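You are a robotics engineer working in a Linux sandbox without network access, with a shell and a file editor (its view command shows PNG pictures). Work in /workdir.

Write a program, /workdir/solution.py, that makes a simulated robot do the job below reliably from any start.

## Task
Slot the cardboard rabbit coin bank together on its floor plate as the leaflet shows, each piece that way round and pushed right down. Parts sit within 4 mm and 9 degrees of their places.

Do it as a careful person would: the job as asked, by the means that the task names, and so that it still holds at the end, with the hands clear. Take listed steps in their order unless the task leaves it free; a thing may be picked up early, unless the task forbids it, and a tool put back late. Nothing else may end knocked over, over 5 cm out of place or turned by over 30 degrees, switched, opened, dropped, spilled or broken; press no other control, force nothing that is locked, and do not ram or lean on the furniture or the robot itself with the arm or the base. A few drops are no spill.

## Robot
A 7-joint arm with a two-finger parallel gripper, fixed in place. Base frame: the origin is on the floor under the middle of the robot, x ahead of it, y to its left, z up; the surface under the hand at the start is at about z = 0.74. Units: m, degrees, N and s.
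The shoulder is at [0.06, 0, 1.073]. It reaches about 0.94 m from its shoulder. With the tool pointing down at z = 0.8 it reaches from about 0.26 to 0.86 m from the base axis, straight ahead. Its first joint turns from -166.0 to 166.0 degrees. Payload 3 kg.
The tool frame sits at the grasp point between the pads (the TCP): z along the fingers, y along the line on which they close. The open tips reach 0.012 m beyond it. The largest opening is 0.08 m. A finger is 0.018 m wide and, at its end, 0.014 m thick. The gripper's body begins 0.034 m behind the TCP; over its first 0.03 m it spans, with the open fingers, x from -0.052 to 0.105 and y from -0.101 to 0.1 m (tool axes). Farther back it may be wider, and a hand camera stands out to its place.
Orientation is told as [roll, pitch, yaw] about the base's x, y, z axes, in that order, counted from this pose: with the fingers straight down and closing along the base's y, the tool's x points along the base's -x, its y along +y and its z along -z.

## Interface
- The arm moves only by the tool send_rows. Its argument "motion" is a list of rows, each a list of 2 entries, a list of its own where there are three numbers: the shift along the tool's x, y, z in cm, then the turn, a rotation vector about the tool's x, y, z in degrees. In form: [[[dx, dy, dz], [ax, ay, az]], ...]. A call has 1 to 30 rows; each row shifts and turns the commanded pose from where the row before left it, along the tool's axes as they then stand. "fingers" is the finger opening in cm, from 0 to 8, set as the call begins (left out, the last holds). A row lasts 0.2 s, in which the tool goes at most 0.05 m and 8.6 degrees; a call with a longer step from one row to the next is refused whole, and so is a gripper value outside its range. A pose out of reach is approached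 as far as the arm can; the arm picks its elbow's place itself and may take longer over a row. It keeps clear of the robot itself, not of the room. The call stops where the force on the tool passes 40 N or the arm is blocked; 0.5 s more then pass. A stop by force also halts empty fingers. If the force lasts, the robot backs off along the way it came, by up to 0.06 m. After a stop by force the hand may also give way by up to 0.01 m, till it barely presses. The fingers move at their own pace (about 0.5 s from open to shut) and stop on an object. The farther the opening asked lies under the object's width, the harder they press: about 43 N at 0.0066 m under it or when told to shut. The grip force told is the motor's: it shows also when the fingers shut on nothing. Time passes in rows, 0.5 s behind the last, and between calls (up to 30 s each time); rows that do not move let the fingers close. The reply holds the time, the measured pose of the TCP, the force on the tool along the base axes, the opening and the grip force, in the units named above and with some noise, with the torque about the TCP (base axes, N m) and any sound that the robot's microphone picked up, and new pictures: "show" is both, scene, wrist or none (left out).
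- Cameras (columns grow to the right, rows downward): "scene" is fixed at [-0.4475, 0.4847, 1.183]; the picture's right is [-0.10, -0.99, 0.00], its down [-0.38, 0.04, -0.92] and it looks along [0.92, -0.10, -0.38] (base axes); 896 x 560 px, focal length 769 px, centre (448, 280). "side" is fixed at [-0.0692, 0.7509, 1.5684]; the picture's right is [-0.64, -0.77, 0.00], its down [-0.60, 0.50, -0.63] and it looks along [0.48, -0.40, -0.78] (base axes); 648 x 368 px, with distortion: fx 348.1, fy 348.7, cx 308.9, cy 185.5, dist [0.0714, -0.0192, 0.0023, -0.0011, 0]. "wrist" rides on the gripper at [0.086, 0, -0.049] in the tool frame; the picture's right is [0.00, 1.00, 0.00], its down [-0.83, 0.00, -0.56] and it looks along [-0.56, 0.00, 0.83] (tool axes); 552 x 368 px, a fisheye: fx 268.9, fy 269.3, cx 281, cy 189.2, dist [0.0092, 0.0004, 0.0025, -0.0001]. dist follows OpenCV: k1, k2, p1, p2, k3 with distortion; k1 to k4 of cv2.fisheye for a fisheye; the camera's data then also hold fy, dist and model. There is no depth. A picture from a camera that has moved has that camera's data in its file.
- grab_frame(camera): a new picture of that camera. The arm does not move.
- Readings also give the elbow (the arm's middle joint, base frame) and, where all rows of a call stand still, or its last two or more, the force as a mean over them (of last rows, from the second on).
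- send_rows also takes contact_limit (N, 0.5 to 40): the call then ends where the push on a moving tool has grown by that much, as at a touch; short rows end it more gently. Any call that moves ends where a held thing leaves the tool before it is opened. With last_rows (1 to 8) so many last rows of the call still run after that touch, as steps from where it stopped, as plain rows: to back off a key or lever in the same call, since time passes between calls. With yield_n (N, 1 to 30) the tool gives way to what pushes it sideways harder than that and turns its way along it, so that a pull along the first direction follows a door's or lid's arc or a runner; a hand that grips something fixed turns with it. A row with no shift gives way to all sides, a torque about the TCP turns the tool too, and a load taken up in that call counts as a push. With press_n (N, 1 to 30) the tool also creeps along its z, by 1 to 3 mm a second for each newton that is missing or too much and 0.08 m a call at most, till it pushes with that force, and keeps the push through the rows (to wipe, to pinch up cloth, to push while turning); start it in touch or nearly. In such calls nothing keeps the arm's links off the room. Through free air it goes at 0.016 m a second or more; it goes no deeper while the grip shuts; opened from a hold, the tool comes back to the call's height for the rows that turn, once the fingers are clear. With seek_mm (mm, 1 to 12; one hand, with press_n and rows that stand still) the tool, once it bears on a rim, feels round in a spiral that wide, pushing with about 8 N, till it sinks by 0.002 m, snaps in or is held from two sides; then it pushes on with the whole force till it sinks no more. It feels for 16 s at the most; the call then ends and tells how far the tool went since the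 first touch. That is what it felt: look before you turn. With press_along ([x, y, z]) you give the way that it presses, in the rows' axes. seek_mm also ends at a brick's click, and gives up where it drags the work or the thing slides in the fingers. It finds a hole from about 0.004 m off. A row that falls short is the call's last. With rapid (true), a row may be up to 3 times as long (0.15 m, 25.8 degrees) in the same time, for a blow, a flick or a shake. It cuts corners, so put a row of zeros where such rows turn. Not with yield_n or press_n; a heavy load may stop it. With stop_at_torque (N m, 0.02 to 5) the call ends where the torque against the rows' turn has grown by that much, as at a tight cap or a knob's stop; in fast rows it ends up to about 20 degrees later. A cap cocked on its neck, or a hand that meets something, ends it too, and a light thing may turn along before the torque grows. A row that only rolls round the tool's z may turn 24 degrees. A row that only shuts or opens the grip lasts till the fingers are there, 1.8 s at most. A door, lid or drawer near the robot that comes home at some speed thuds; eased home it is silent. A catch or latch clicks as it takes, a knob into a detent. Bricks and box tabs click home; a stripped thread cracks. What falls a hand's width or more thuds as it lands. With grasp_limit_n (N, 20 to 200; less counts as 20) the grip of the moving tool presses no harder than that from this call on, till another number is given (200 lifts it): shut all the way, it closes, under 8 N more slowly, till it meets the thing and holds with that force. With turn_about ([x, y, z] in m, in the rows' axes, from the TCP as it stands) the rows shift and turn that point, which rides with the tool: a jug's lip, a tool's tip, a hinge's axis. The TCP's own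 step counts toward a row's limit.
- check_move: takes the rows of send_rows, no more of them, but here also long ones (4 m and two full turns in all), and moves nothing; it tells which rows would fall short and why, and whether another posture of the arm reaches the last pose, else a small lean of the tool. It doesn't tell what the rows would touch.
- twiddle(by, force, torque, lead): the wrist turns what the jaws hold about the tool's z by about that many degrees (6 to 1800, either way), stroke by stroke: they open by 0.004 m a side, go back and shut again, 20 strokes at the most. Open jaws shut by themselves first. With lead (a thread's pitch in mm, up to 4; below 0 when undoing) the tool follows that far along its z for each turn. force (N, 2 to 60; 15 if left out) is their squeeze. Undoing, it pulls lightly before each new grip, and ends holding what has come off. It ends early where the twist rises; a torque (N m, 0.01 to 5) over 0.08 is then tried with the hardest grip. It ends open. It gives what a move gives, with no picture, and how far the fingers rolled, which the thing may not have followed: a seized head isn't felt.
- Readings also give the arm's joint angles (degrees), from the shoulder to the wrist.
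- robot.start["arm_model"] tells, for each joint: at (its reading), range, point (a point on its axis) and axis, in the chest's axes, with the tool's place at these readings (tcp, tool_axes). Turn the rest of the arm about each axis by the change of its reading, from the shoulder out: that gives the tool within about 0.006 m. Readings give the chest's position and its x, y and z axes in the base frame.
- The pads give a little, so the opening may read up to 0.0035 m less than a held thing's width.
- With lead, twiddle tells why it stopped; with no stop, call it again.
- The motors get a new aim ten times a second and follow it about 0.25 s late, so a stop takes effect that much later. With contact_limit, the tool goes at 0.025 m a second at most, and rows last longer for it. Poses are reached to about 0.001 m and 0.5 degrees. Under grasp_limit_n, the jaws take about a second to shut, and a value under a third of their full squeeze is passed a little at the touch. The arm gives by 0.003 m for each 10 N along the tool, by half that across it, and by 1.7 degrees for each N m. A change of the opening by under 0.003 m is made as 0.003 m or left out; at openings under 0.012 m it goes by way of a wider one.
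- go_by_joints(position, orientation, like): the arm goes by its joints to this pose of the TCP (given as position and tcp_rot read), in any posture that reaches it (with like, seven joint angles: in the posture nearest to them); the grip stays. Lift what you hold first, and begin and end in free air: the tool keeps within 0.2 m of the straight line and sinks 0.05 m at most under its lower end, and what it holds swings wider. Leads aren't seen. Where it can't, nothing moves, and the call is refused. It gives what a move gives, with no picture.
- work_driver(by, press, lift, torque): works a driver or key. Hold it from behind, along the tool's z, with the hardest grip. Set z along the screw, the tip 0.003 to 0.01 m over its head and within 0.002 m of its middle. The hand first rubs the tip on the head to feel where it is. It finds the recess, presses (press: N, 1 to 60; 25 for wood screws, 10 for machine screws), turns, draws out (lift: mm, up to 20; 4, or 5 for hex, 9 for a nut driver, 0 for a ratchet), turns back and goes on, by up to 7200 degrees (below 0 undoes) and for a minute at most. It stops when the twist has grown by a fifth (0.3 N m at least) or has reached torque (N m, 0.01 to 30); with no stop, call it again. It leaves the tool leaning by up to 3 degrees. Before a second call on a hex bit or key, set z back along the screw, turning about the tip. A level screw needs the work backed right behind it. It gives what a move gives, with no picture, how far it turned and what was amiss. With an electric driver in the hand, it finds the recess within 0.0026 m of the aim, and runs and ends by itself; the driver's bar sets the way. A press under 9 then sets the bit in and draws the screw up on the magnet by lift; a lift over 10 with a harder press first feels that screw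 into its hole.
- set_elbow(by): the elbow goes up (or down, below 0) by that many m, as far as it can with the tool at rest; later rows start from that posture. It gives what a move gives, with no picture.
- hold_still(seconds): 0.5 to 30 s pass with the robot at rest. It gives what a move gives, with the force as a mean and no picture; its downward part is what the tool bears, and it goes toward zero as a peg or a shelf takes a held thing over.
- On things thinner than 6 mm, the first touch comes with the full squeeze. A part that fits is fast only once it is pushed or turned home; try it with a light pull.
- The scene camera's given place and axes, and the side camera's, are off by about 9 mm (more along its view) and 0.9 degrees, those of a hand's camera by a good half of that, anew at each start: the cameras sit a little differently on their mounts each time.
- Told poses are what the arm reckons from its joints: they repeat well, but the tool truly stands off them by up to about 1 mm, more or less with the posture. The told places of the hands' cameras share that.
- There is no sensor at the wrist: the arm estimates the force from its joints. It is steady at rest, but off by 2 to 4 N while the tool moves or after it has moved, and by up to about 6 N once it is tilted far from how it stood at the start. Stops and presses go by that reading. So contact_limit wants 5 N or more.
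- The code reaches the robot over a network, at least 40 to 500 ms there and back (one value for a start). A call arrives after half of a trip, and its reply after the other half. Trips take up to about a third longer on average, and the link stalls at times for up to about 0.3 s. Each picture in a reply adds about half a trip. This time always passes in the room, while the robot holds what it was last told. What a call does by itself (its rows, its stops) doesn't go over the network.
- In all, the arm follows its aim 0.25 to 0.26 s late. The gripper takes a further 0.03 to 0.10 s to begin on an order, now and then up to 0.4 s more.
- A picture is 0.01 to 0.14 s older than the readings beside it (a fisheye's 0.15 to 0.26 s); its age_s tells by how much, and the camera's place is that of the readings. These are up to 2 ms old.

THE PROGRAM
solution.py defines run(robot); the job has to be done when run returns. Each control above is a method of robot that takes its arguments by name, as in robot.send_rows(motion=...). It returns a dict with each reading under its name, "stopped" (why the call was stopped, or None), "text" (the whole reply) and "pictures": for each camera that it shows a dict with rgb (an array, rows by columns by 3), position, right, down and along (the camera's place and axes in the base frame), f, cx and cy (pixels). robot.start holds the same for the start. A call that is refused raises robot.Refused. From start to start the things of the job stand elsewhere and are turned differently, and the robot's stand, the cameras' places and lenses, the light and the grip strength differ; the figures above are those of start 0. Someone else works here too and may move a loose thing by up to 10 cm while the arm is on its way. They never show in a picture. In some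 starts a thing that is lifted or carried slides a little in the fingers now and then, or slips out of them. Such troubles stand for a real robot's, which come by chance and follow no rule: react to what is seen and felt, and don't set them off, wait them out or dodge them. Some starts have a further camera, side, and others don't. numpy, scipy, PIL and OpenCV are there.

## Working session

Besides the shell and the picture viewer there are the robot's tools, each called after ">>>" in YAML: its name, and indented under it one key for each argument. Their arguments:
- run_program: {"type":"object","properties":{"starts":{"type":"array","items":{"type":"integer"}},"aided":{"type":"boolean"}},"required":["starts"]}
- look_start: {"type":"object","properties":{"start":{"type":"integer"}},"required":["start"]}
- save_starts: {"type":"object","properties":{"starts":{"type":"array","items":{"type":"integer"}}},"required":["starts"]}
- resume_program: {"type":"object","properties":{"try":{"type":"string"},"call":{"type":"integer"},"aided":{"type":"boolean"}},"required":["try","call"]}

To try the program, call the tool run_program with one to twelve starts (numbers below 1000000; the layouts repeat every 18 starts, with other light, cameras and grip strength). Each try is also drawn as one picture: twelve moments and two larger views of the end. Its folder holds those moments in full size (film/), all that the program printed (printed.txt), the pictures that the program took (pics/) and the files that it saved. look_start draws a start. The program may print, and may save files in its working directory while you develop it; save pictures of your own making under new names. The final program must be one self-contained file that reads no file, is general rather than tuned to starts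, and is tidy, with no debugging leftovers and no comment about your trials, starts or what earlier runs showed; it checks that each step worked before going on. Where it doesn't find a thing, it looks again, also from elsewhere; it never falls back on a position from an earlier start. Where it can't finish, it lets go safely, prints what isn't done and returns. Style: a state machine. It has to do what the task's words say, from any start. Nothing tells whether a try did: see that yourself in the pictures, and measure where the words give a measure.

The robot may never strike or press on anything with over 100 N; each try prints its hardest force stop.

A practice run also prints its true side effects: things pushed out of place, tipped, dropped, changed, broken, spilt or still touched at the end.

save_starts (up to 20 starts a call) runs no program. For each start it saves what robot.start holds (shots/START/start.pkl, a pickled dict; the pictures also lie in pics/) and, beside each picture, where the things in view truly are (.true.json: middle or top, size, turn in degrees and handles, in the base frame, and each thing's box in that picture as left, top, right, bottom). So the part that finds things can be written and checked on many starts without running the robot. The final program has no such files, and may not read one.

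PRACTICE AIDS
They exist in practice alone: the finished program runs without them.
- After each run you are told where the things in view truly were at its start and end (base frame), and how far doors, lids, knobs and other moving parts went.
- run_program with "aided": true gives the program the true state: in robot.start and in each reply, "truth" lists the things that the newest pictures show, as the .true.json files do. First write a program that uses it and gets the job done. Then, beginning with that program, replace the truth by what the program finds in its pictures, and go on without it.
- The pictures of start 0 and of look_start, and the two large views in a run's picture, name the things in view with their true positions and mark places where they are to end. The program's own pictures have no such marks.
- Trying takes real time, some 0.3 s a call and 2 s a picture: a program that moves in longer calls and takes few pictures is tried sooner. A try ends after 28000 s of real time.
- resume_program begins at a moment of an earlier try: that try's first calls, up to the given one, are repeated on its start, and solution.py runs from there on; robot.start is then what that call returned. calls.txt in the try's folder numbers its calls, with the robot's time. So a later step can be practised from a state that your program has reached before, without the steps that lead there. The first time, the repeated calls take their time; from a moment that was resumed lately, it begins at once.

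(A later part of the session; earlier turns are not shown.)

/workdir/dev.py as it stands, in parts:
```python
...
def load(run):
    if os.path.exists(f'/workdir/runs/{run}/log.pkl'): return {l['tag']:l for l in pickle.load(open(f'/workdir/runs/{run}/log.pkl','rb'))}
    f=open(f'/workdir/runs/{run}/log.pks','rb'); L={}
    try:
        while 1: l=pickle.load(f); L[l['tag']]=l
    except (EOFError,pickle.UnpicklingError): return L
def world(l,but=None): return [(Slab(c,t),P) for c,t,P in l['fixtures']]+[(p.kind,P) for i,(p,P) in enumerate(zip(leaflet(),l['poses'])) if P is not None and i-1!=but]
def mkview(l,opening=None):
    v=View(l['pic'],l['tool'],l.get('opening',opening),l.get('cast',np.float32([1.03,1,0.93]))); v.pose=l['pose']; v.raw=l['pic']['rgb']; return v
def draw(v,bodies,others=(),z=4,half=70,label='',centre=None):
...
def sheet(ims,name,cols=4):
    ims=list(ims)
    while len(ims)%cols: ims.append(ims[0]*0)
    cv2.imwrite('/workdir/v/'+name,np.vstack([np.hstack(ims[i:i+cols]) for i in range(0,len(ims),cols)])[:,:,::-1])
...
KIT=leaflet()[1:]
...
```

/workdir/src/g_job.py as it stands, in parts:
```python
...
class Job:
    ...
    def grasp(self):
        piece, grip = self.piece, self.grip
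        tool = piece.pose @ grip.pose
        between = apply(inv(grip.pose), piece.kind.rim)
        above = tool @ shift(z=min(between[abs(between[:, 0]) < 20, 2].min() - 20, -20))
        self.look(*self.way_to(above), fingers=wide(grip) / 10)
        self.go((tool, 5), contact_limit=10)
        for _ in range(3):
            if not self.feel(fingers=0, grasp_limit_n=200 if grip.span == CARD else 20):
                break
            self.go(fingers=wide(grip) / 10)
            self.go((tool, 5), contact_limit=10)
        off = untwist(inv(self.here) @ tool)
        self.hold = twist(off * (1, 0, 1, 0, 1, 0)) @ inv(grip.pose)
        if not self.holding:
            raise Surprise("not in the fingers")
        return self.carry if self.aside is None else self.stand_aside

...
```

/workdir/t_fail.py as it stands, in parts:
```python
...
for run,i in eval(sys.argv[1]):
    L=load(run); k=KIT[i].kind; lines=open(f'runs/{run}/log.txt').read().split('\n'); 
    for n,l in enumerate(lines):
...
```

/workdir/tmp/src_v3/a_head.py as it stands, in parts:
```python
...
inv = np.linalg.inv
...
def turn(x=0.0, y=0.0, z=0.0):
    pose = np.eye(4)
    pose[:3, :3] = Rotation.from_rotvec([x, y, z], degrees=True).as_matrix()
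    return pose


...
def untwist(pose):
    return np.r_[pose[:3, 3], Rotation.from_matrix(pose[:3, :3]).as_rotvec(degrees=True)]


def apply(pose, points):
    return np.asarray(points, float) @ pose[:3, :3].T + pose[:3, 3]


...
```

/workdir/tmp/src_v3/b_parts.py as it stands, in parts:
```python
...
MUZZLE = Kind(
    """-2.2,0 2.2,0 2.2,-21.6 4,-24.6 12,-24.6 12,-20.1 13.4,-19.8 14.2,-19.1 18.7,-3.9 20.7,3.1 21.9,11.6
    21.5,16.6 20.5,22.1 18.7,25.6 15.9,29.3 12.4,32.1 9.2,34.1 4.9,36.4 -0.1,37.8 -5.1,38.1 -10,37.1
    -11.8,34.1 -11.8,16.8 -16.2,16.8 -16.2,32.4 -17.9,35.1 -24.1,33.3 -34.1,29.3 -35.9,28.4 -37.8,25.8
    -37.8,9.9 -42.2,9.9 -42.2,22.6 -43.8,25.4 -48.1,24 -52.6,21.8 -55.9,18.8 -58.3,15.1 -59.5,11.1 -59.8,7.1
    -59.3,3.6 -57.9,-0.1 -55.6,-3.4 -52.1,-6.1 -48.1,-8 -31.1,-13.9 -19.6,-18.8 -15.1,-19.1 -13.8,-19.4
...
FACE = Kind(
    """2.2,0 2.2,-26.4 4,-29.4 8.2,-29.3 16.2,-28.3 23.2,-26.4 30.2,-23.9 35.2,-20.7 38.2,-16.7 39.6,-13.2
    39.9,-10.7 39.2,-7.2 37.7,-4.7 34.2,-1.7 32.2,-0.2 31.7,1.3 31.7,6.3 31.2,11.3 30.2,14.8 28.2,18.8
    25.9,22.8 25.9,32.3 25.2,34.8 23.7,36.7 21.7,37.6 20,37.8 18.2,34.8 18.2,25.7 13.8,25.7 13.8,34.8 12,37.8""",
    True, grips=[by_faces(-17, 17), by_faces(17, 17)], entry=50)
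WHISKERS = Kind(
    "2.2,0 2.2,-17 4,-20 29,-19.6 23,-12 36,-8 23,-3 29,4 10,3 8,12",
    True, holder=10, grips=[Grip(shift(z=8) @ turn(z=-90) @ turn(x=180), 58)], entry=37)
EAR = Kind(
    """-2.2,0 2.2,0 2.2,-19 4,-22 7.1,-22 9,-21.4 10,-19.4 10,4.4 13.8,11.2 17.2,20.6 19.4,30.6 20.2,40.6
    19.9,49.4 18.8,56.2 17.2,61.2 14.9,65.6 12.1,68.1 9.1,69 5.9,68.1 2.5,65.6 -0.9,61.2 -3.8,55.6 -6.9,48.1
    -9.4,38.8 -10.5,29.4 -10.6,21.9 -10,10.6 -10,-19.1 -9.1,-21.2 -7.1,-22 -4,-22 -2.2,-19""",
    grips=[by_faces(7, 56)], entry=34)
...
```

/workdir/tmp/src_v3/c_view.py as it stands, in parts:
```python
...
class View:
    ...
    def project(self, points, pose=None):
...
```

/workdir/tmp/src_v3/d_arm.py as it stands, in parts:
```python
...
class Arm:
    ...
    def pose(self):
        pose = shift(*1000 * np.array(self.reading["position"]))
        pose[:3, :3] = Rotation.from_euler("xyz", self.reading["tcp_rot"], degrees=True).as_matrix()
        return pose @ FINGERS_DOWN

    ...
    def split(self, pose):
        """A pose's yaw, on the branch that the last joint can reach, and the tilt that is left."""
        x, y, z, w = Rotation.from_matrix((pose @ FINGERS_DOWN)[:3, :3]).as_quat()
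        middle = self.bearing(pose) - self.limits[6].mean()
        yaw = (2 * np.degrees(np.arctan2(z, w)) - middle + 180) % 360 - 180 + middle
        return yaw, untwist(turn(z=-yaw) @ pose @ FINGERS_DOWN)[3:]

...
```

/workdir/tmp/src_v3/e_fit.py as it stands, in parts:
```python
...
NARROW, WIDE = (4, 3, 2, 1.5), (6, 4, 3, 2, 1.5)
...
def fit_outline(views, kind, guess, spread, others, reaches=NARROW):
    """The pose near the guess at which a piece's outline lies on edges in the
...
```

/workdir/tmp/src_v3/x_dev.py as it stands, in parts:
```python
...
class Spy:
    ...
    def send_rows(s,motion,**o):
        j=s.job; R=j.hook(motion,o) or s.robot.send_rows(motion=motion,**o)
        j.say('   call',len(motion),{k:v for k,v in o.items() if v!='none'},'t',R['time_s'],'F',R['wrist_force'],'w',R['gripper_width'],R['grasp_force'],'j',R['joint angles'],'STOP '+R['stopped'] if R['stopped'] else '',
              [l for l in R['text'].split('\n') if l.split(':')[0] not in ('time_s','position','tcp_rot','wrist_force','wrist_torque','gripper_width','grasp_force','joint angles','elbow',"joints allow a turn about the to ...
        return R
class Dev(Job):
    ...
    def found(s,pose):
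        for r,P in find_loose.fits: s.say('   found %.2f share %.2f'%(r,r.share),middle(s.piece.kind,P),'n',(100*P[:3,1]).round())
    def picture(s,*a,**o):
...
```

View /workdir/v/hand.png

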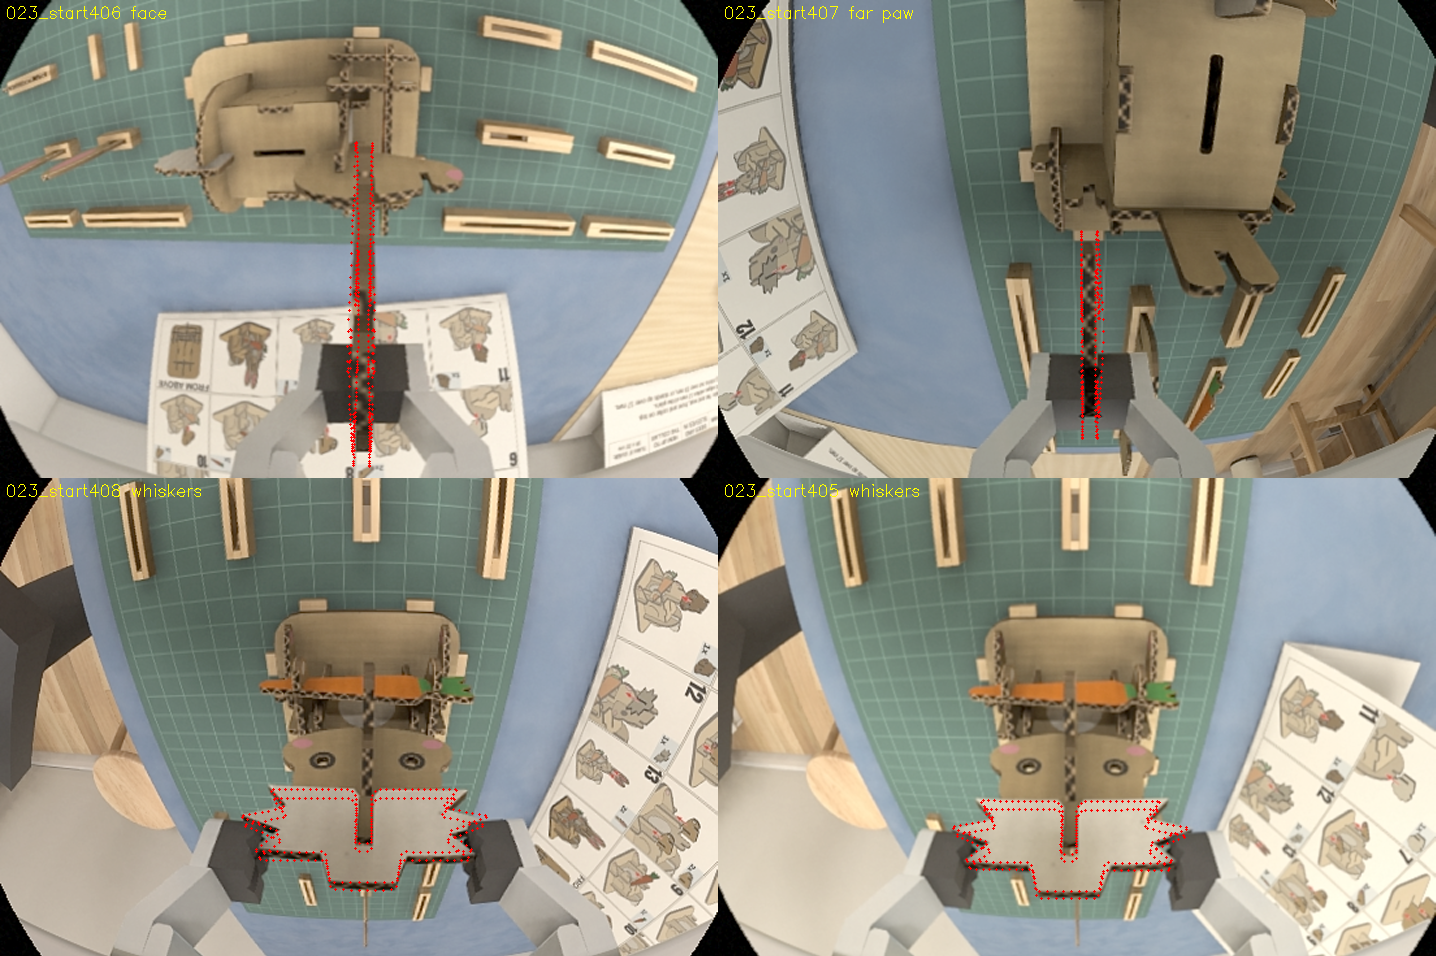

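```bash
cd /workdir && grep -v "^   pic\|   call" runs/023_start408/log.txt | sed -n '/== insert muzzle/,/== miss whiskers/p' | cut -c1-120; echo; grep -v "^   pic\|   call" runs/023_start410/log.txt | sed -n '/== insert muzzle/,/== plan near ear/p' | cut -c1-120;  grep -v "^   pic\|   call" runs/023_start410/log.txt | sed -n '/== insert near ear/,$p' | cut -c1-120 | head -24; python - <<'E'
from dev import *
ims=[]
for run,tags in (('023_start408',['12 verify0','13 verify0','13 verify1','13 search0']),('023_start410',['13 verify0','13 verify1','14 verify0','15 verify0'])):
    L=load(run)
    for t in tags:
        l=L[t]; v=mkview(l); W=world(l); bs=[b for b in W if b[0] in (FACE,WHISKERS,MUZZLE,EAR) and abs(b[1][0,3])<100]
        ims.append(draw(v,bs,W,z=2,half=95,label=run+' '+t,centre=v.project(np.array([-50,0,125.]))))
sheet(ims,'x.png',4)
E
```

```text
== insert muzzle
   lower [-0.3 -0.6  0.3  0.2  0.  -0.3] -0.34
== release muzzle
== verify muzzle
   verify [-0.6  0.7  0.1 -0.3 -1.5  0.4] 0.82
   verify [-0.3 -0.2  2.7 -0.2 -2.8  1.5] 0.5
   verify [-0.3 -0.1  8.  -1.2 -2.2 -0.8] 0.23
   bearer far paw [ 0.4 -0.1 -0.3 -0.1 -0.7  0.5] 0.64
   bearer near paw [-0.3  0.3  0.1  0.5 -0.4  1.2] 0.54
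   bearer muzzle [-0.6  0.7  0.1 -0.3 -1.5  0.4] 0.82
== choose muzzle
== inspect face
   inspect [ 0.1  0.1  0.   0.  -0.1 -0. ] 0.77
== plan face
== grasp face
   grip span 4.0 tool [-317.1   -0.    48.4    0.1   -0.2    0.1] aside None
== carry face
== insert face
   lower [ 0.2  0.4  0.6 -0.1 -0.1  0.4] -0.64
== release face
== verify face
   verify [-1.  -0.7 -0.5  1.  -0.  -0.3] 0.85
   verify [-0.8  0.1  2.7  3.9 -0.5  0.8] 0.48
   verify [-0.8 -1.   7.7  1.5 -0.2  4. ] 0.18
   bearer far paw [ 0.5  0.2 -0.2 -0.6 -0.6 -0.1] 0.56
   bearer near paw [-0.3  0.6  0.1  0.3 -0.4  0.4] 0.53
   bearer muzzle [-0.4  0.4 -0.1  0.3 -1.6  0.8] 0.39
   bearer face [-1.  -0.7 -0.5  1.  -0.  -0.3] 0.85
== choose face
== inspect whiskers
   inspect [-0.3 -0.3 -0.1  0.  -0.2  0. ] 0.67
== plan whiskers
== grasp whiskers
   grip span 58 tool [290.1 -79.5  29.9   0.    0.1 -90. ] aside None
== carry whiskers
== insert whiskers
   lower [ 0.1  0.1  1.8  0.1 -0.   0.2] -1.77
== release whiskers
== verify whiskers
   verify [-0.4 -1.1 -1.1  0.4 -0.6  3.8] 0.23
   verify [-0.5 -0.8  3.2  1.7 -0.3 -0.1] 0.17
   verify [-0.5 -1.1  7.   0.9 -0.4  1.8] 0.08
== recover whiskers
   joints
== miss whiskers

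== insert muzzle
   lower [ 0.4 -0.4 -0.1  0.3  0.1  0.2] 0.14
== release muzzle
== verify muzzle
   verify [-0.8  0.  -0.  -0.1 -1.7 -0.6] 0.83
   verify [-0.3  0.1  2.3 -1.9 -4.1 -0. ] 0.49
   verify [-0.4  0.2  7.9 -0.1 -2.2  2.6] 0.22
   bearer far paw [ 0.3 -0.2 -0.1 -0.1 -1.7 -1.6] 0.52
   bearer near paw [-0.2  0.  -0.2  0.4 -1.2 -0.4] 0.54
   bearer muzzle [-0.8  0.  -0.  -0.1 -1.7 -0.6] 0.83
== choose muzzle
== inspect face
   inspect [ 0.1  0.1  0.  -0.   0.3 -0. ] 0.76
== plan face
== grasp face
   grip span 4.0 tool [-317.1    0.1   48.4   -0.    -0.     0.1] aside None
== carry face
== insert face
   lower [ 0.3  0.3  1.   0.1 -0.1  0.2] -0.98
== release face
== verify face
   verify [ 0.9 -1.  -0.5  1.2  0.4 -0.3] 0.69
   verify [ 0.5 -1.6  2.3 -1.5  1.2 -1.1] 0.4
   verify [ 0.1 -1.4  7.4  2.   1.2 -2.1] 0.13
   bearer far paw [ 0.3 -0.2 -0.1 -0.1 -1.7 -1.9] 0.4
   bearer near paw [-0.3  0.4 -0.2 -0.2 -1.3  1.5] 0.39
   bearer muzzle [-0.8 -0.  -0.   0.3 -1.7  1. ] 0.48
   bearer face [ 0.9 -1.  -0.5  1.2  0.4 -0.3] 0.69
== choose face
== inspect whiskers
   inspect [-0.1 -0.2 -0.   0.   0.2 -0. ] 0.61
== plan whiskers
== grasp whiskers
   grip span 58 tool [290.3 -79.7  29.9  -0.1   0.3 -89.9] aside None
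== carry whiskers
== insert whiskers
   lower [ 0.  -0.1  2.1  0.  -0.1  0.1] -2.12
== release whiskers
== verify whiskers
   verify [-0.3 -1.5 -1.7  1.7  0.1 -0.8] 0.47
   verify [-0.5 -1.2  2.8  1.9  0.  -1.1] 0.19
   verify [-0.5 -1.5  6.5  1.5 -0.1 -2.1] 0.18
   bearer far paw [ 0.3 -0.3 -0.1 -0.4 -1.6 -0.3] 0.79
   bearer near paw [-0.2  0.  -0.3  0.5 -1.3 -0.2] 0.51
   bearer muzzle [-0.8 -0.2 -0.1 -0.1 -1.9  0. ] 0.61
   bearer face [ 0.5 -1.4 -0.5  2.1  0.  -4.2] 0.66
== choose whiskers
== inspect far ear
   inspect [ 0.  -0.  -0.   0.1 -0.2 -0. ] 0.84
== plan far ear
== grasp far ear
   grip span 4.0 tool [195.2  -0.2  77.4   0.1  14.6   0.1] aside None
== carry far ear
== insert far ear
   lower [-0.2 -0.1  1.4 -0.1  0.1  0.2] -1.35
== release far ear
== verify far ear
   verify [ 0.  -0.3 -0.4 -1.8  0.   0.9] 0.74
   verify [-0.1 -0.5  3.1 -0.6 -0.   0.7] 0.5
   verify [-0.3 -0.7  7.4  1.1 -0.4  2.1] 0.37
   bearer far paw [ 0.3 -0.3 -0.1 -0.4 -1.6 -0.3] 0.0
   bearer near paw [-0.2 -0.2 -0.4  0.3 -1.4  0.4] 0.48
   bearer muzzle [-0.7 -0.4 -0.2 -0.  -1.9 -2.4] 0.76
   bearer face [ 0.4 -1.1 -0.5  1.4 -0.7 -5.7] 0.48
== choose far ear
== inspect near ear
   inspect [-0.1 -0.1 -0.   0.1 -0.3 -0. ] 0.86
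== plan near ear
== insert near ear
   lower [-0.1  0.   0.2 -0.1 -0.2  0.1] -0.16
== release near ear
== verify near ear
   verify [-3.  -0.6 -0.6  0.8 -1.6 -4.3] 0.06
   verify [-3.5 -0.4  3.5 -0.3 -2.6 -0.5] 0.04
   verify [-3.5 -0.3  7.4 -0.2 -1.8  0.8] 0.03
== recover near ear
== miss near ear
== search near ear
   found 0.86 share 0.52 [-47.4 -16.5 168.4] n [ -1. 100.   2.]
   found 0.55 share 0.30 [-48.4 -16.3 176.2] n [  0. 100.   3.]
   found 0.48 share 0.29 [-49.2 -16.5 180.6] n [  0. 100.   3.]
   found 0.18 share 0.28 [-50.8 -16.9 193.7] n [  2. 100.   1.]
== examine near ear
   examine [ 0.1  0.  -0.1  0.9 -0.6 -2.3] 0.5
== verify near ear
   verify [-3.1 -0.6 -0.6  1.3 -1.2 -5.2] 0.06
   verify [-3.5 -0.4  3.5  0.  -2.2 -0.1] 0.04
   verify [-3.5 -0.4  7.4  0.  -1.8  0.7] 0.03
== recover near ear
== miss near ear
== search near ear
   found 0.87 share 0.54 [-47.4 -16.1 168.3] n [  0. 100.   3.]
```

View /workdir/v/x.png

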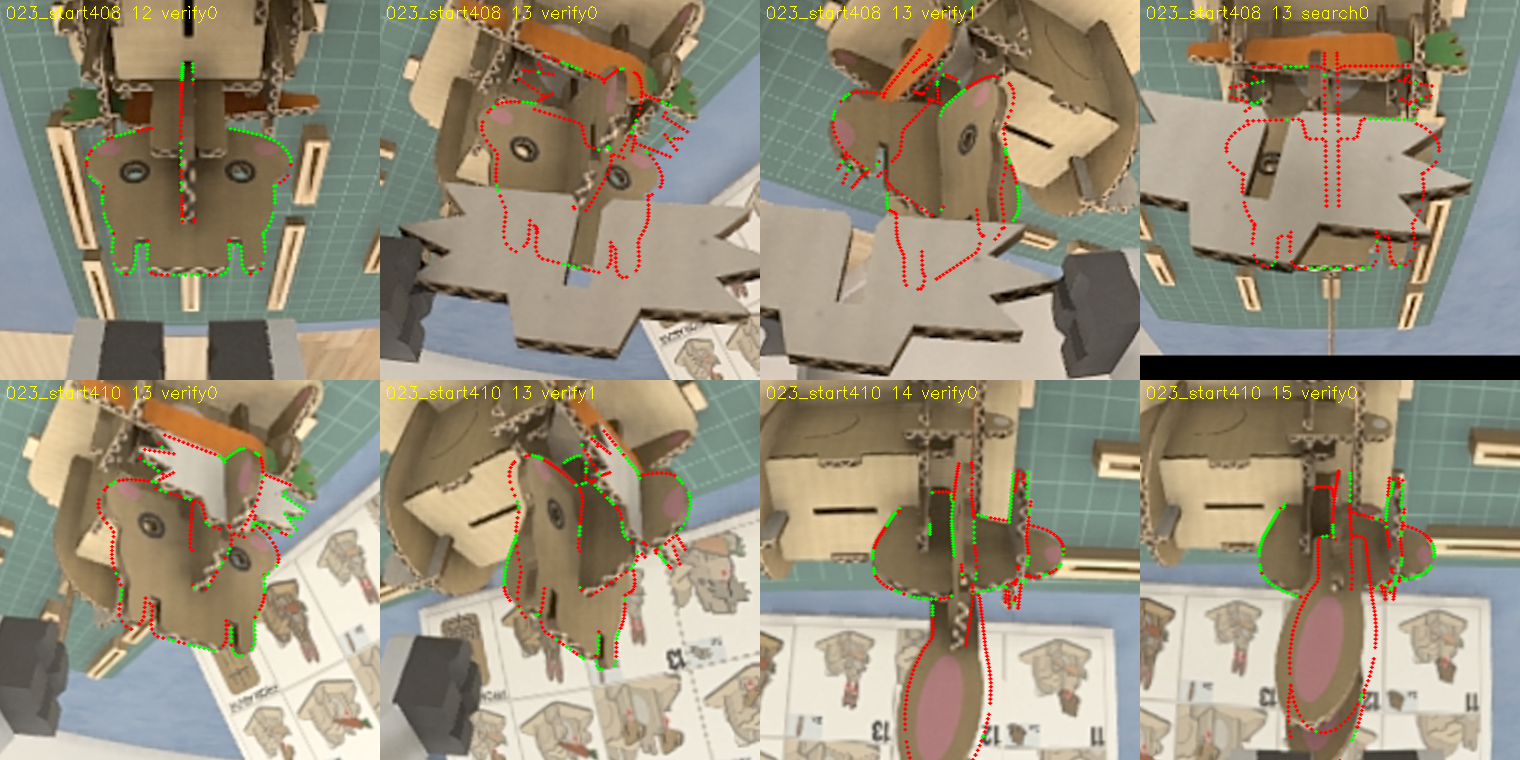

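```bash
cd /workdir && for s in 400 401 402 403 404 405 406 407 408 409 410 411; do echo -n "$s: "; awk '/^== insert/{n=$3" "$4; c=0} /^   lower/{c++; v=$NF} /^== release/{ if(v>2||c>1) printf "%s %s(%d); ", n, v, c }' runs/023_start$s/log.txt; echo; done; python - <<'E'
from dev import *
rows=[]
Ls=[load('023_start%d'%s) for s in range(400,412)]
for i in (2,5,8,12):
    ims=[]
    for L in Ls:
        t='%d carry0'%i
        if t not in L: ims.append(np.zeros((368,30,3),np.uint8)); continue
        l=L[t]; v=mkview(l); tool=v.pose@inv(l['E'])@inv(inv(l['tool'])@v.told); P=tool@l['hold']; k=KIT[i].kind
        c=v.project(apply(P,k.rim))[:,0].mean(); im=v.raw[:,int(c)-15:int(c)+15]; ims.append((255*(im/255.)**0.6).astype(np.uint8))
    rows.append(cv2.resize(np.hstack(ims)[90:],None,fx=2,fy=2,interpolation=cv2.INTER_CUBIC))
sheet(rows,'x.png',2)
E
```

```text
400: carrot  6.84(1); 
401: rump  0.45(2); carrot  8.13(1); 
402: carrot  7.77(1); 
403: carrot  7.85(1); 
404: carrot  6.47(1); 
405: carrot  8.0(1); 
406: tail  8.85(1); carrot  6.73(1); face  35.61(7); 
407: far foot 3.74(1); far paw 22.98(7); 
408: far flank 17.64(7); tail  2.99(5); carrot  7.24(1); 
409: back  0.99(6); far foot 3.89(1); near foot 4.5(1); carrot  7.68(1); 
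410: carrot  7.71(1); 
411: carrot  7.27(1); 
```

View /workdir/v/x.png

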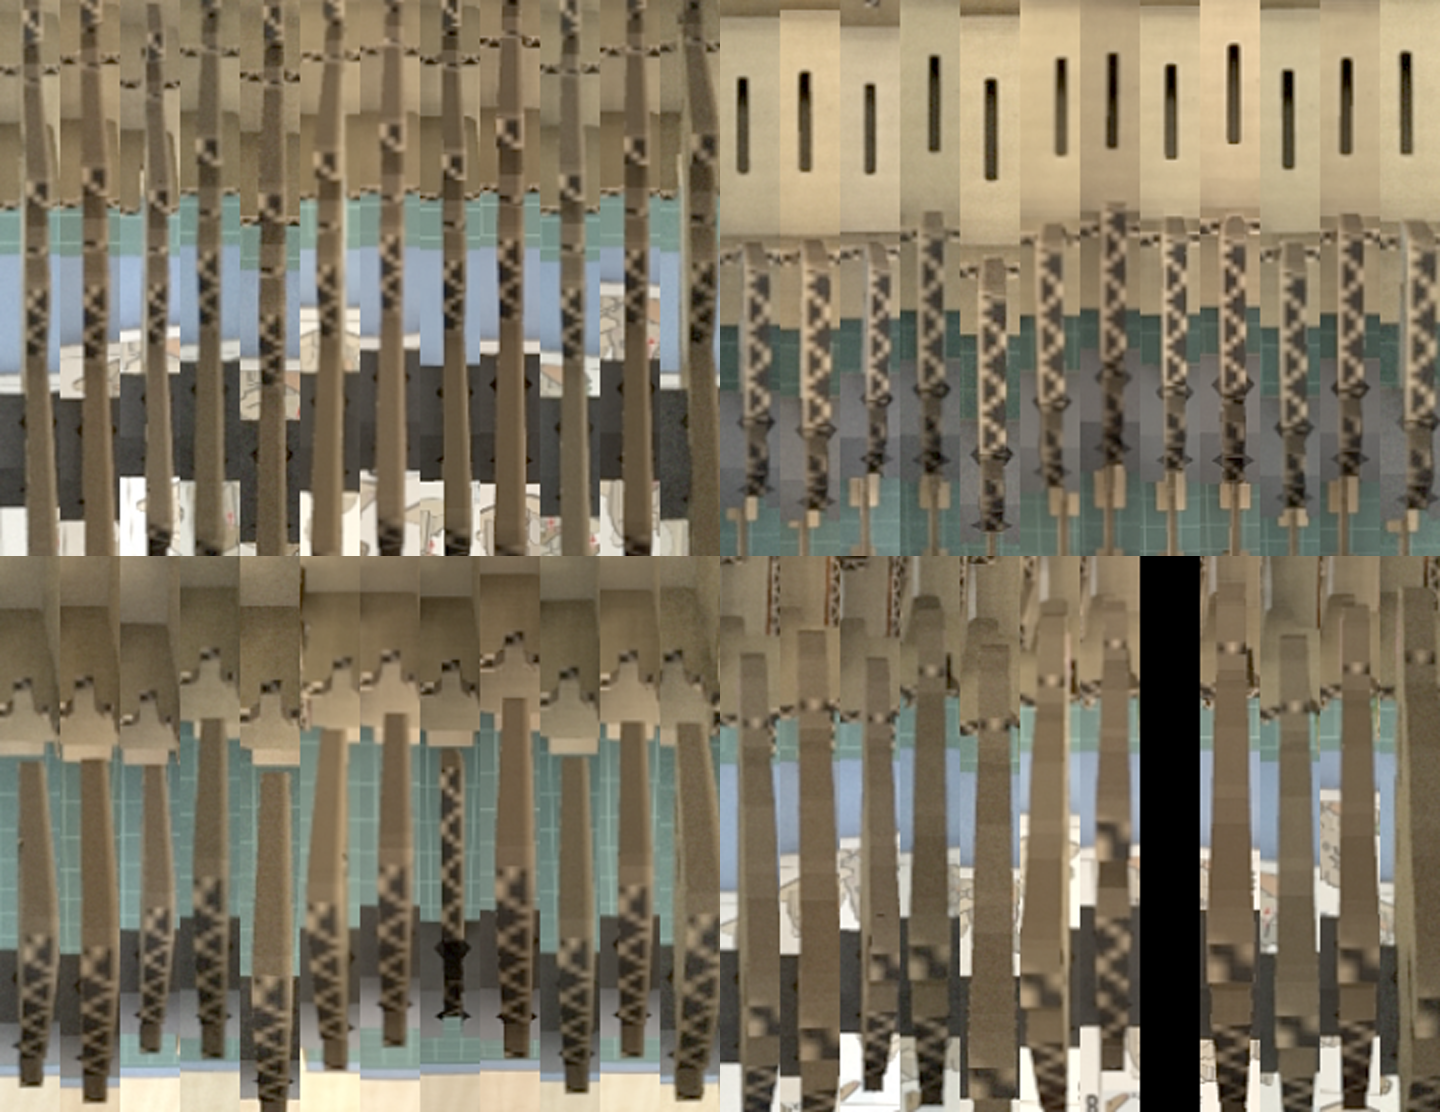

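```bash
cd /workdir && cat > t_pinch.py <<'E'
from dev import *
import sys,re
ims=[]
for run in sys.argv[1:]:
    L=load(run); tags=list(L); lines=open(f'runs/{run}/log.txt').read().split('\n')
    for n,tag in enumerate(tags):
        l=L[tag]
        if 'stand_aside' not in tag or l['hold'] is None or l['opening']<7: continue
        i=int(tag.split()[0]); k=KIT[i].kind; v=mkview(l); tool=v.pose@inv(l['E'])@inv(inv(l['tool'])@v.told); P=tool@l['hold']
        best=max((fit_outline([v],k,tool@turn(y=a)@l['hold'],(3,3,3,6,6,6),[],WIDE) for a in (0,-8,8)),key=lambda f:f[1]); Q,sh=best
        at=lines.index('   pic '+tag); nxt=next((x for x in lines[at:] if x.startswith('   found')),'')
        print(run,tag,KIT[i].name,'open %.0f'%l['opening'],'share %.2f'%sh,'tilt planned %.1f seen %.1f'%tuple(np.degrees(np.arcsin(X[2,1])) for X in (P,Q)),'low %.1f %.1f'%tuple(apply(X,k.skin)[:,2].min()-30 for X in (P,Q)),untwist(inv(tool)@Q@inv(l['hold'])).round(1),nxt[8:])
        ims.append(draw(v,[(k,Q)],z=1,half=150,label=run[4:]+' '+tag.replace('stand_aside','sa')))
sheet(ims,'x.png',6)
E
python t_pinch.py $(cd runs; ls -d 015* 016* 022*) 2>&1 | sed 's/stand_aside/sa/; s/_start/_/' | cut -c1-210
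```

```text
015_205 2 sa0 chest open 27 share 0.39 tilt planned -89.6 seen -84.9 low -0.0 -11.4 [-2.8 -0.5  2.1  2.1  5.4  4.7]  1.41 share 0.81 [  -1.4 -113.3    7.5] n [  -0.    7. -100.]
015_205 2 sa1 chest open 71 share 0.80 tilt planned -0.3 seen -0.0 low 0.3 -0.3 [ 1.1 -0.   0.1 -0.2 -0.4  0.2]  1.58 share 0.79 [  48.3 -130.5   61.7] n [-49.  87.   0.]
016_206 4 sa0 back open 70 share 0.76 tilt planned -89.8 seen -89.4 low 0.3 0.6 [ 0.2 -0.2 -0.7 -0.5  0.5  0.1]  1.96 share 0.98 [  -0.1 -150.9    2.7] n [  -0.   -0. -100.]
016_208 4 sa0 back open 48 share 0.96 tilt planned -89.8 seen -88.6 low -0.2 -1.6 [ 1.4  0.1  0.5  0.6 -1.  -0.1]  1.96 share 0.97 [  -0.5 -151.4    2.6] n [  -0.   -0. -100.]
016_208 8 sa0 far paw open 57 share 0.94 tilt planned 0.1 seen -0.6 low 20.9 20.8 [-0.5  0.3 -0.6 -0.5  0.6 -0.4]  1.72 share 0.82 [   0.6 -167.1   19.8] n [100.   0.   1.]
016_210 3 sa0 rump open 12 share 0.57 tilt planned -89.8 seen -82.7 low 0.6 0.0 [-0.   0.8  0.8  1.8 -7.2 -0.8]  1.83 share 0.87 [   3.  -125.6    2.9] n [  -1.   -0. -100.]
016_211 5 sa0 tail open 57 share 0.92 tilt planned 89.9 seen 89.3 low 1.3 2.4 [-1.3  0.5 -1.3  0.3  0.7 -0.8]  0.77 share 0.87 [   1.7 -162.5    2.7] n [ -0.   1. 100.]
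016_211 5 sa1 tail open 41 share 0.94 tilt planned 0.2 seen -0.6 low 14.9 16.0 [ 0.7  0.3 -0.9  1.7  0.8  1.4] 
022_0 1 sa0 near flank open 65 share 0.42 tilt planned 0.0 seen -0.7 low 5.4 4.7 [ 0.5  2.4  0.4 -0.7  0.9 -4. ]  1.87 share 0.91 [ -53.  -125.5    2.7] n [ -1.  -1. 100.]
022_0 1 sa1 near flank open 65 share 0.87 tilt planned -0.1 seen -0.8 low 0.4 -1.0 [ 2.2  0.7 -0.1 -0.3 -0.8 -0.2]  1.18 share 0.63 [  4.1 -79.5  10.4] n [  2.  13. -99.]
022_0 1 sa2 near flank open 65 share 0.86 tilt planned -89.8 seen -87.3 low 0.4 -3.9 [-0.5  0.1  0.5  0.9  2.3 -0.3]  1.88 share 0.94 [  -1.6 -135.1    2.8] n [   0.   -1. -100.]
022_0 1 sa3 near flank open 65 share 0.86 tilt planned -0.0 seen 0.3 low -1.1 -1.4 [ 1.1 -0.4 -0.3 -0.7 -0.3 -0.2]  -0.22 share 0.28 [  -1.8 -154.9   51.4] n [-43. -86.  27.]
022_1 5 sa0 tail open 59 share 0.53 tilt planned 89.9 seen 85.1 low 0.3 -1.6 [-1.3 -0.1  0.3 -0.8  4.9 -0.4]  0.79 share 0.61 [  -3.3 -163.1    2.3] n [ -1.   0. 100.]
022_3 14 sa0 far ear open 28 share 0.81 tilt planned -0.0 seen 0.3 low -1.5 -0.8 [-0.5 -0.6 -0.6 -1.8  0.4 -3.3]  1.75 share 0.87 [  -0.6 -178.9   45.9] n [-87.  49.   0.]
022_3 15 sa0 near ear open 29 share 0.78 tilt planned 0.0 seen -0.0 low -0.6 -0.4 [-0.1  1.6 -1.7  2.1  0.2  5.6]  1.56 share 0.87 [  64.3 -188.1    2.5] n [   1.    0. -100.]
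022_3 15 sa1 near ear open 29 share 0.90 tilt planned 0.1 seen -0.6 low -0.2 -0.7 [-0.4 -0.2  0.8 -0.7  0.7 -0.9]  0.77 share 0.32 [  35.6 -197.2   10.9] n [23. 96. 16.]
022_4 4 sa0 back open 61 share 0.97 tilt planned -89.8 seen -89.3 low 5.0 4.5 [-0.2 -0.1  0.3  0.2  0.6  0.5]  1.97 share 0.99 [   0.4 -151.8    2.7] n [   0.   -0. -100.]
022_4 6 sa0 far foot open 59 share 0.91 tilt planned 89.6 seen 83.4 low 4.6 0.6 [-0.8 -0.7  1.4 -3.   5.1 -3.6]  1.90 share 0.94 [   2.4 -161.8    2.7] n [ -1.   0. 100.]
022_4 6 sa1 far foot open 26 share 0.76 tilt planned 89.6 seen 81.1 low 0.5 -4.2 [ 0.4 -1.8 -0.1 -4.9 -6.6  4.1]  1.89 share 0.93 [   2.1 -161.3    2.6] n [ -1.   0. 100.]
022_4 6 sa2 far foot open 25 share 0.88 tilt planned 89.8 seen 89.8 low 1.0 1.0 [ 0.2 -0.3 -0.1  0.1  0.1  1.6]  1.91 share 0.95 [   2.6 -161.6    2.6] n [ -1.   0. 100.]
022_4 6 sa3 far foot open 25 share 0.78 tilt planned 89.7 seen 86.3 low 0.3 -0.5 [-1.9  2.5 -0.8  1.8  3.4  6.6]  1.91 share 0.94 [   2.4 -163.5    2.7] n [ -1.   0. 100.]
022_7 13 sa0 whiskers open 47 share 0.70 tilt planned -0.1 seen 4.4 low 16.2 15.0 [-0.8  0.8  0.5 -1.5  4.3 -0.8]  1.19 share 0.68 [   1.  -160.4   16.6] n [-88. -48.   2.]
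```

View /workdir/v/x.png

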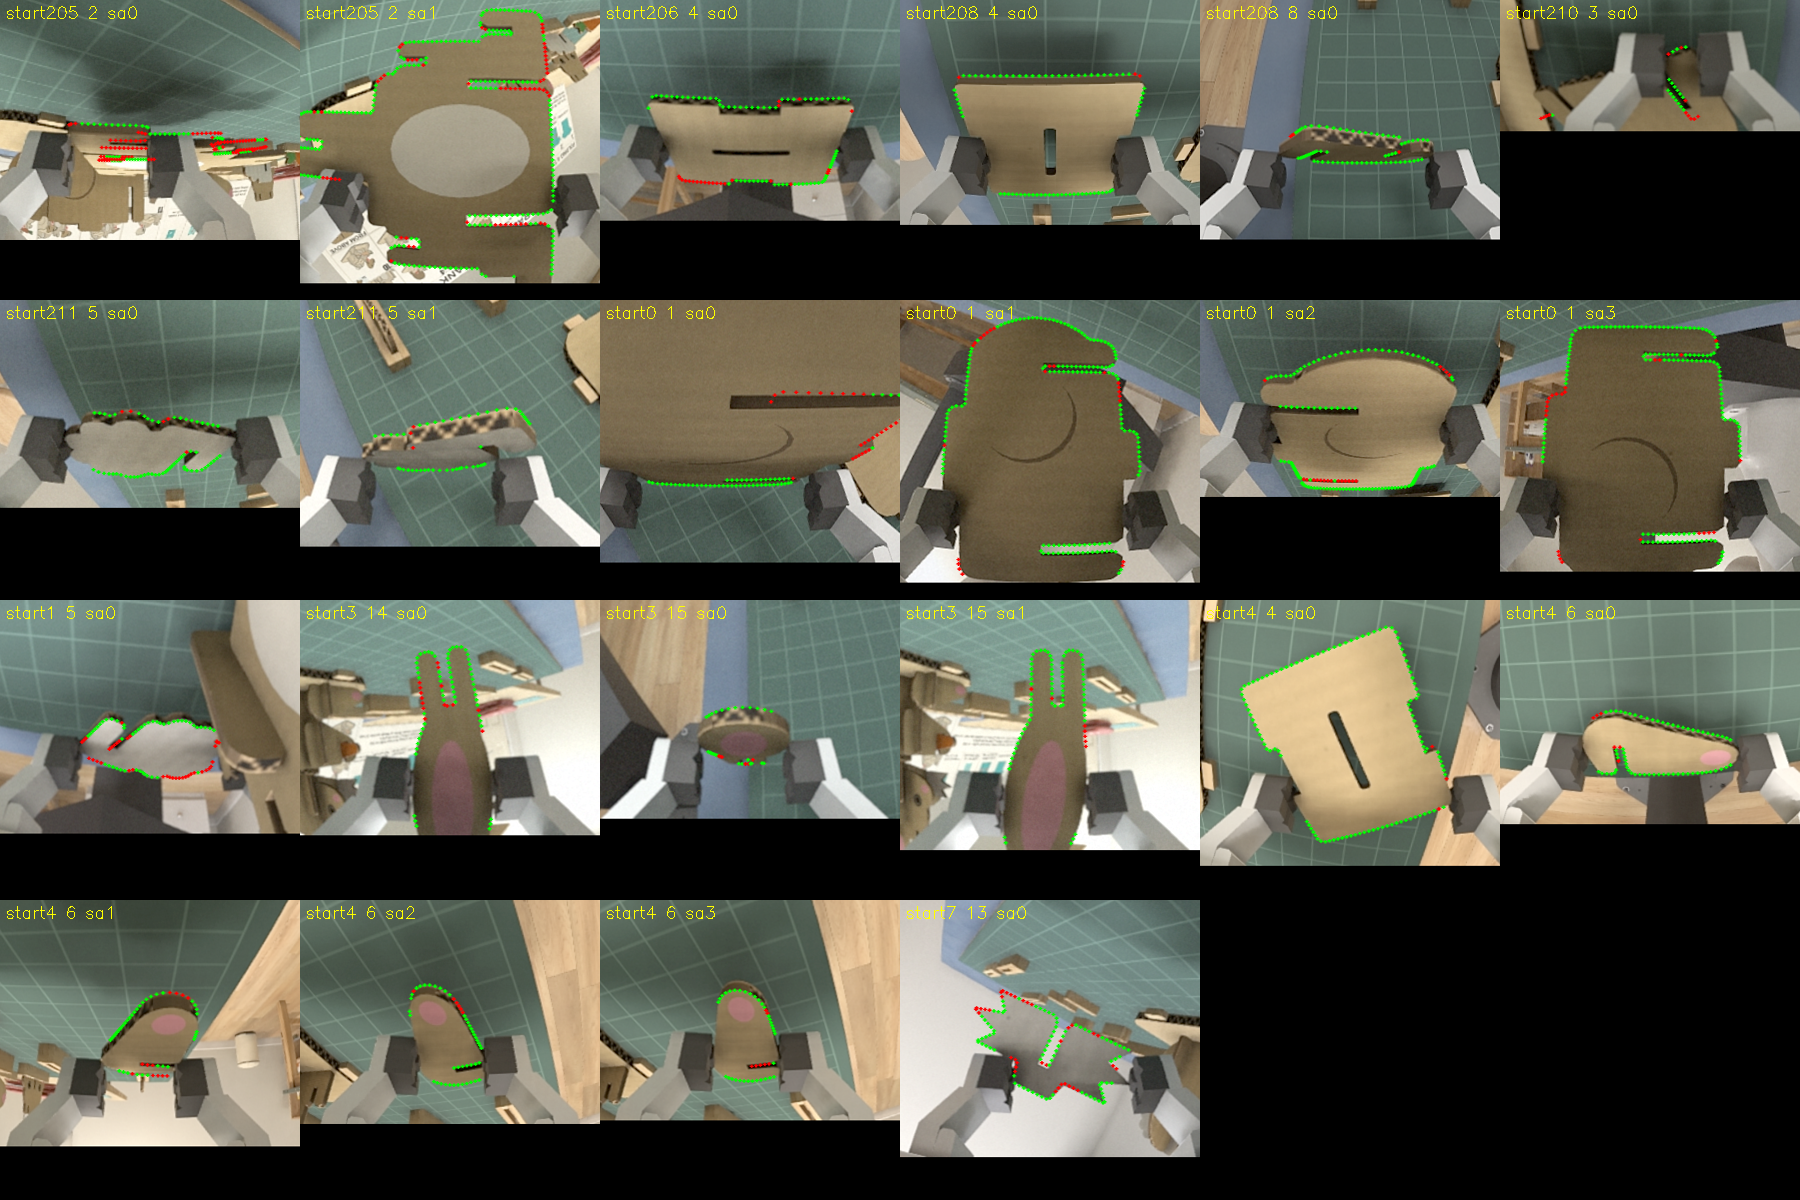

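```bash
cd /workdir && grep -n "contact_limit\|fingers" runs/022_start0/calls.txt | head -5; head -3 runs/022_start0/calls.txt | cut -c1-200; grep -v "   pic" runs/022_start0/log.txt | grep -A6 "== stand_aside" | cut -c1-170; cat src/x_exp6.py | head -30
```

```text
1 3.4 s send_rows
2 7.7 s send_rows
3 12.1 s send_rows
== stand_aside near flank
   call 30 {} t 307.4 F [0.2, 1.0, 0.6] w 0.065 16.9 j [-28.5, 18.8, 67.5, 142.2, 26.9, 52.1, 33.8]  
   call 15 {'show': 'wrist'} t 311.1 F [1.9, 0.1, 1.1] w 0.065 21.1 j [-41.0, 41.5, 62.9, 154.6, 90.2, 28.7, -6.6]  
   call 16 {'contact_limit': 8} t 315.1 F [1.8, 0.4, 0.6] w 0.065 21.1 j [-36.9, 47.3, 56.7, 151.7, 92.2, 27.2, -13.8]  
   call 1 {'fingers': np.float64(7.532723048322225)} t 316.4 F [1.8, 0.5, 0.6] w 0.0748 0.1 j [-36.9, 47.3, 56.7, 151.7, 92.1, 27.2, -13.8]  
   call 6 {} t 318.3 F [2.1, -0.1, 0.1] w 0.0748 0.1 j [-45.2, 39.5, 58.8, 156.6, 83.2, 32.2, -5.9]  
== miss near flank
--
== stand_aside near flank
   call 30 {} t 393.1 F [-1.0, 1.2, 0.8] w 0.065 17.2 j [68.1, -7.5, -14.5, 155.2, -31.6, 32.0, -4.6]  
   call 26 {'show': 'wrist'} t 399.0 F [1.0, 1.7, -0.4] w 0.065 17.0 j [154.6, -55.2, -110.7, 122.5, -25.4, 82.2, -165.9]  
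   call 16 {'contact_limit': 8} t 403.1 F [0.7, 1.0, 3.7] w 0.065 17.1 j [157.0, -58.0, -114.0, 121.5, -28.1, 80.5, -166.0]  
   call 1 {'fingers': np.float64(7.4)} t 404.2 F [1.2, 0.9, 0.6] w 0.0739 0.1 j [156.9, -58.0, -114.0, 121.7, -28.3, 80.3, -166.0]  
   call 6 {} t 406.1 F [-0.3, 0.9, -1.6] w 0.0739 0.0 j [158.2, -56.8, -112.5, 115.5, -25.8, 85.9, -167.5]  
== miss near flank
--
== stand_aside near flank
   call 26 {'show': 'wrist'} t 544.6 F [-2.1, 0.7, 0.6] w 0.065 20.6 j [41.2, 15.7, 10.7, 152.6, -13.4, 12.2, 109.6]  
   call 15 {'contact_limit': 8} t 548.4 F [0.0, 1.1, 2.9] w 0.065 21.1 j [54.8, 21.1, -0.2, 151.5, -1.2, 7.2, 100.8]  
   call 1 {'fingers': np.float64(7.400000000000001)} t 550.0 F [0.2, 1.2, 1.5] w 0.0739 0.1 j [54.8, 21.3, -0.2, 151.4, -1.2, 7.1, 100.8]  
   call 6 {} t 551.9 F [1.7, -0.3, 2.3] w 0.0739 0.0 j [54.7, 12.2, -0.1, 153.6, -0.8, 14.0, 100.6]  
== miss near flank
== search near flank
--
== stand_aside near flank
   call 27 {'show': 'wrist'} t 606.7 F [0.6, 2.8, 1.8] w 0.065 20.7 j [92.2, 26.5, -50.1, 129.5, 35.4, 77.8, -179.1]  
   call 15 {'contact_limit': 8} t 610.6 F [1.6, -0.8, 0.5] w 0.065 20.8 j [89.4, 30.7, -46.6, 128.6, 38.0, 76.0, -181.0]  
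   call 1 {'fingers': np.float64(7.4)} t 611.7 F [1.6, -0.8, 0.5] w 0.0739 0.0 j [89.4, 30.7, -46.6, 128.6, 37.9, 76.0, -181.0]  
   call 6 {} t 613.6 F [0.4, 2.3, 0.0] w 0.0739 0.1 j [88.1, 29.7, -48.8, 123.7, 34.8, 81.3, -179.5]  
== miss near flank
== search near flank

class Exp(Dev):
    def run(s):
        s.locate(); s.calibrate(); s.survey()
        p=s.piece=s.pieces[6]; k=p.kind; s.resume=s.miss; s.inspect(); s.plan(); s.grasp()
        s.carry_to(shift(0,-140,50)@turn(x=-22)@shift(*-k.centre)); s.go(fingers=4); s.let_go(shift(0,-140,2)@FLAT,shift(z=40)@s.aim)
        def refind():
            vs=s.look_from(s.eyes_on(p,2),fingers=8); P,q=fit_outline(vs,k,p.pose,(6,.15,6,.3,10,.3),s.bodies(p),(9,6,4,3,2,1.5))
            if q>0.6 and levelled(k,P) is not None: p.pose=levelled(k,P); return
            st=s.miss
            while st!=s.plan: st=st()
        refind()
        for (cx,cz,spin,span),lean,low in [(a,l,d) for a in ((-3,-1.25,90,26.5),(15.8,-8,0,53.5)) for l,d in ((0,.7),(25,.7),(-50,.7),(25,-.8),(-50,-.8),(-25,-.8))]:
            best=None
            if span<30: cx=-7
            for side,heading in product((0,180),(-90,90)):
                g=Grip(shift(cx,0,cz)@turn(y=spin)@turn(z=side)@inv(FLAT)@turn(z=heading)@shift(z=low-2)@turn(y=lean)@upright(0)@shift(-9*np.sign(lean),0,-12),span)
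                T=p.pose@g.pose
                if tilt(T)<60:
                    r=min(s.room(T),8)+min(clearance(T,wide(g),cloud(s.bodies(p))),10)
                    if best is None or r>best[0]: best=r,g,T
            r,g,T=best
            if r<10: print('skip',span,lean); continue
            s.look(*s.way_to(T@shift(z=-25)),fingers=wide(g)/10); s.feel((T,4),contact_limit=10); l0=lowest(s.here,wide(g)); F0=s.arm.reading['wrist_force'][2]
            s.picture(); s.feel(fingers=0,grasp_limit_n=20); w=s.arm.opening; F=s.arm.reading['wrist_force'][2]; s.picture()
            s.feel((shift(z=20)@T,SLOW)); w2=s.arm.opening; s.feel((shift(z=1)@T,SLOW),contact_limit=10); s.feel(fingers=wide(g)/10); s.feel((shift(z=40)@T,SLOW))
            print('span %.0f lean %d low %.1f/%.1f F %.0f>%.0f w %.1f %.1f'%(span,lean,low,l0,F0,F,w,w2)); refind()
MAKE=Exp
```

```bash
cd /workdir && grep -n " 403.1 s\| 610.6 s" runs/022_start0/calls.txt; grep " 1119.1 s" runs/022_start3/calls.txt; grep -v "   pic" runs/022_start3/log.txt | sed -n '/== grasp near ear/,$p' | grep -A6 "== stand_aside" | cut -c1-170; cat > solution.py <<'E'
import numpy as np, cv2
S=[[0,0,0],[0,0,0]]
def run(robot):
    ims=[]
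    def call(m,**o):
        r=robot.send_rows(motion=m+[S]*3,show='both',**o); ims.append(r['pictures']); print(r['position'],r['tcp_rot'],r['wrist_force'],r['gripper_width'],r['stopped'])
    w=robot.start['gripper_width']*100
    call([]); call([S],fingers=w+0.9); call([[[0,0,-0.8],[0,0,0]]]); call([[[0,0,-0.8],[0,0,0]]]*2); call([[[0,0,-0.8],[0,0,0]]]*3)
    cv2.imwrite('steps.png',np.vstack([np.hstack([p['wrist']['rgb'][:,90:460] for p in ims]),np.hstack([p['scene']['rgb'][150:518,330:700] for p in ims])])[:,:,::-1])
E
```

```text
89:89 403.1 s send_rows
138:138 610.6 s send_rows
322 1119.1 s send_rows
== stand_aside near ear
   call 30 {} t 1111.7 F [0.0, 1.7, -3.4] w 0.0287 19.0 j [21.5, 12.0, 13.4, 121.7, 13.1, 88.9, 42.0]  
   call 15 {'show': 'wrist'} t 1115.2 F [-2.6, 5.8, -2.0] w 0.0287 19.5 j [17.5, 22.0, 7.9, 141.3, 54.3, 73.2, 38.9]  
   call 15 {'contact_limit': 8} t 1119.1 F [-2.3, 5.5, 0.3] w 0.0287 19.1 j [17.5, 26.9, 7.8, 139.4, 54.5, 71.1, 36.7] STOP stopped in row 15: the force on the tool chang
   call 1 {'fingers': np.float64(3.8372585732629774)} t 1120.1 F [-2.1, 5.4, -0.9] w 0.0388 0.1 j [17.5, 26.9, 7.8, 139.4, 54.5, 71.1, 36.7]  
   call 6 {} t 1121.8 F [-3.7, 6.2, -2.7] w 0.0388 0.0 j [15.0, 25.5, 5.2, 136.6, 49.7, 75.8, 38.6]  
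== miss near ear
--
== stand_aside near ear
   call 30 {} t 1182.9 F [-1.7, 5.3, 1.2] w 0.029 19.0 j [118.9, -39.7, -93.2, 171.1, 13.8, 1.5, -95.1]  
   call 4 {'show': 'wrist'} t 1184.2 F [-1.8, 5.2, 3.0] w 0.029 19.1 j [126.9, -42.1, -102.4, 169.8, 13.5, -2.7, -98.1]  
   call 15 {'contact_limit': 8} t 1187.8 F [-1.7, 5.0, 4.3] w 0.029 18.9 j [134.5, -46.0, -111.8, 168.0, 12.6, -7.3, -101.6]  
   call 1 {'fingers': np.float64(3.781)} t 1189.1 F [-1.8, 4.3, 0.7] w 0.0381 0.1 j [135.0, -45.6, -111.9, 167.9, 12.9, -7.3, -101.3]  
   call 6 {} t 1190.9 F [-1.9, 4.8, -0.8] w 0.0381 0.0 j [117.4, -40.0, -99.1, 171.3, 10.9, 2.4, -99.1]  
== miss near ear
```

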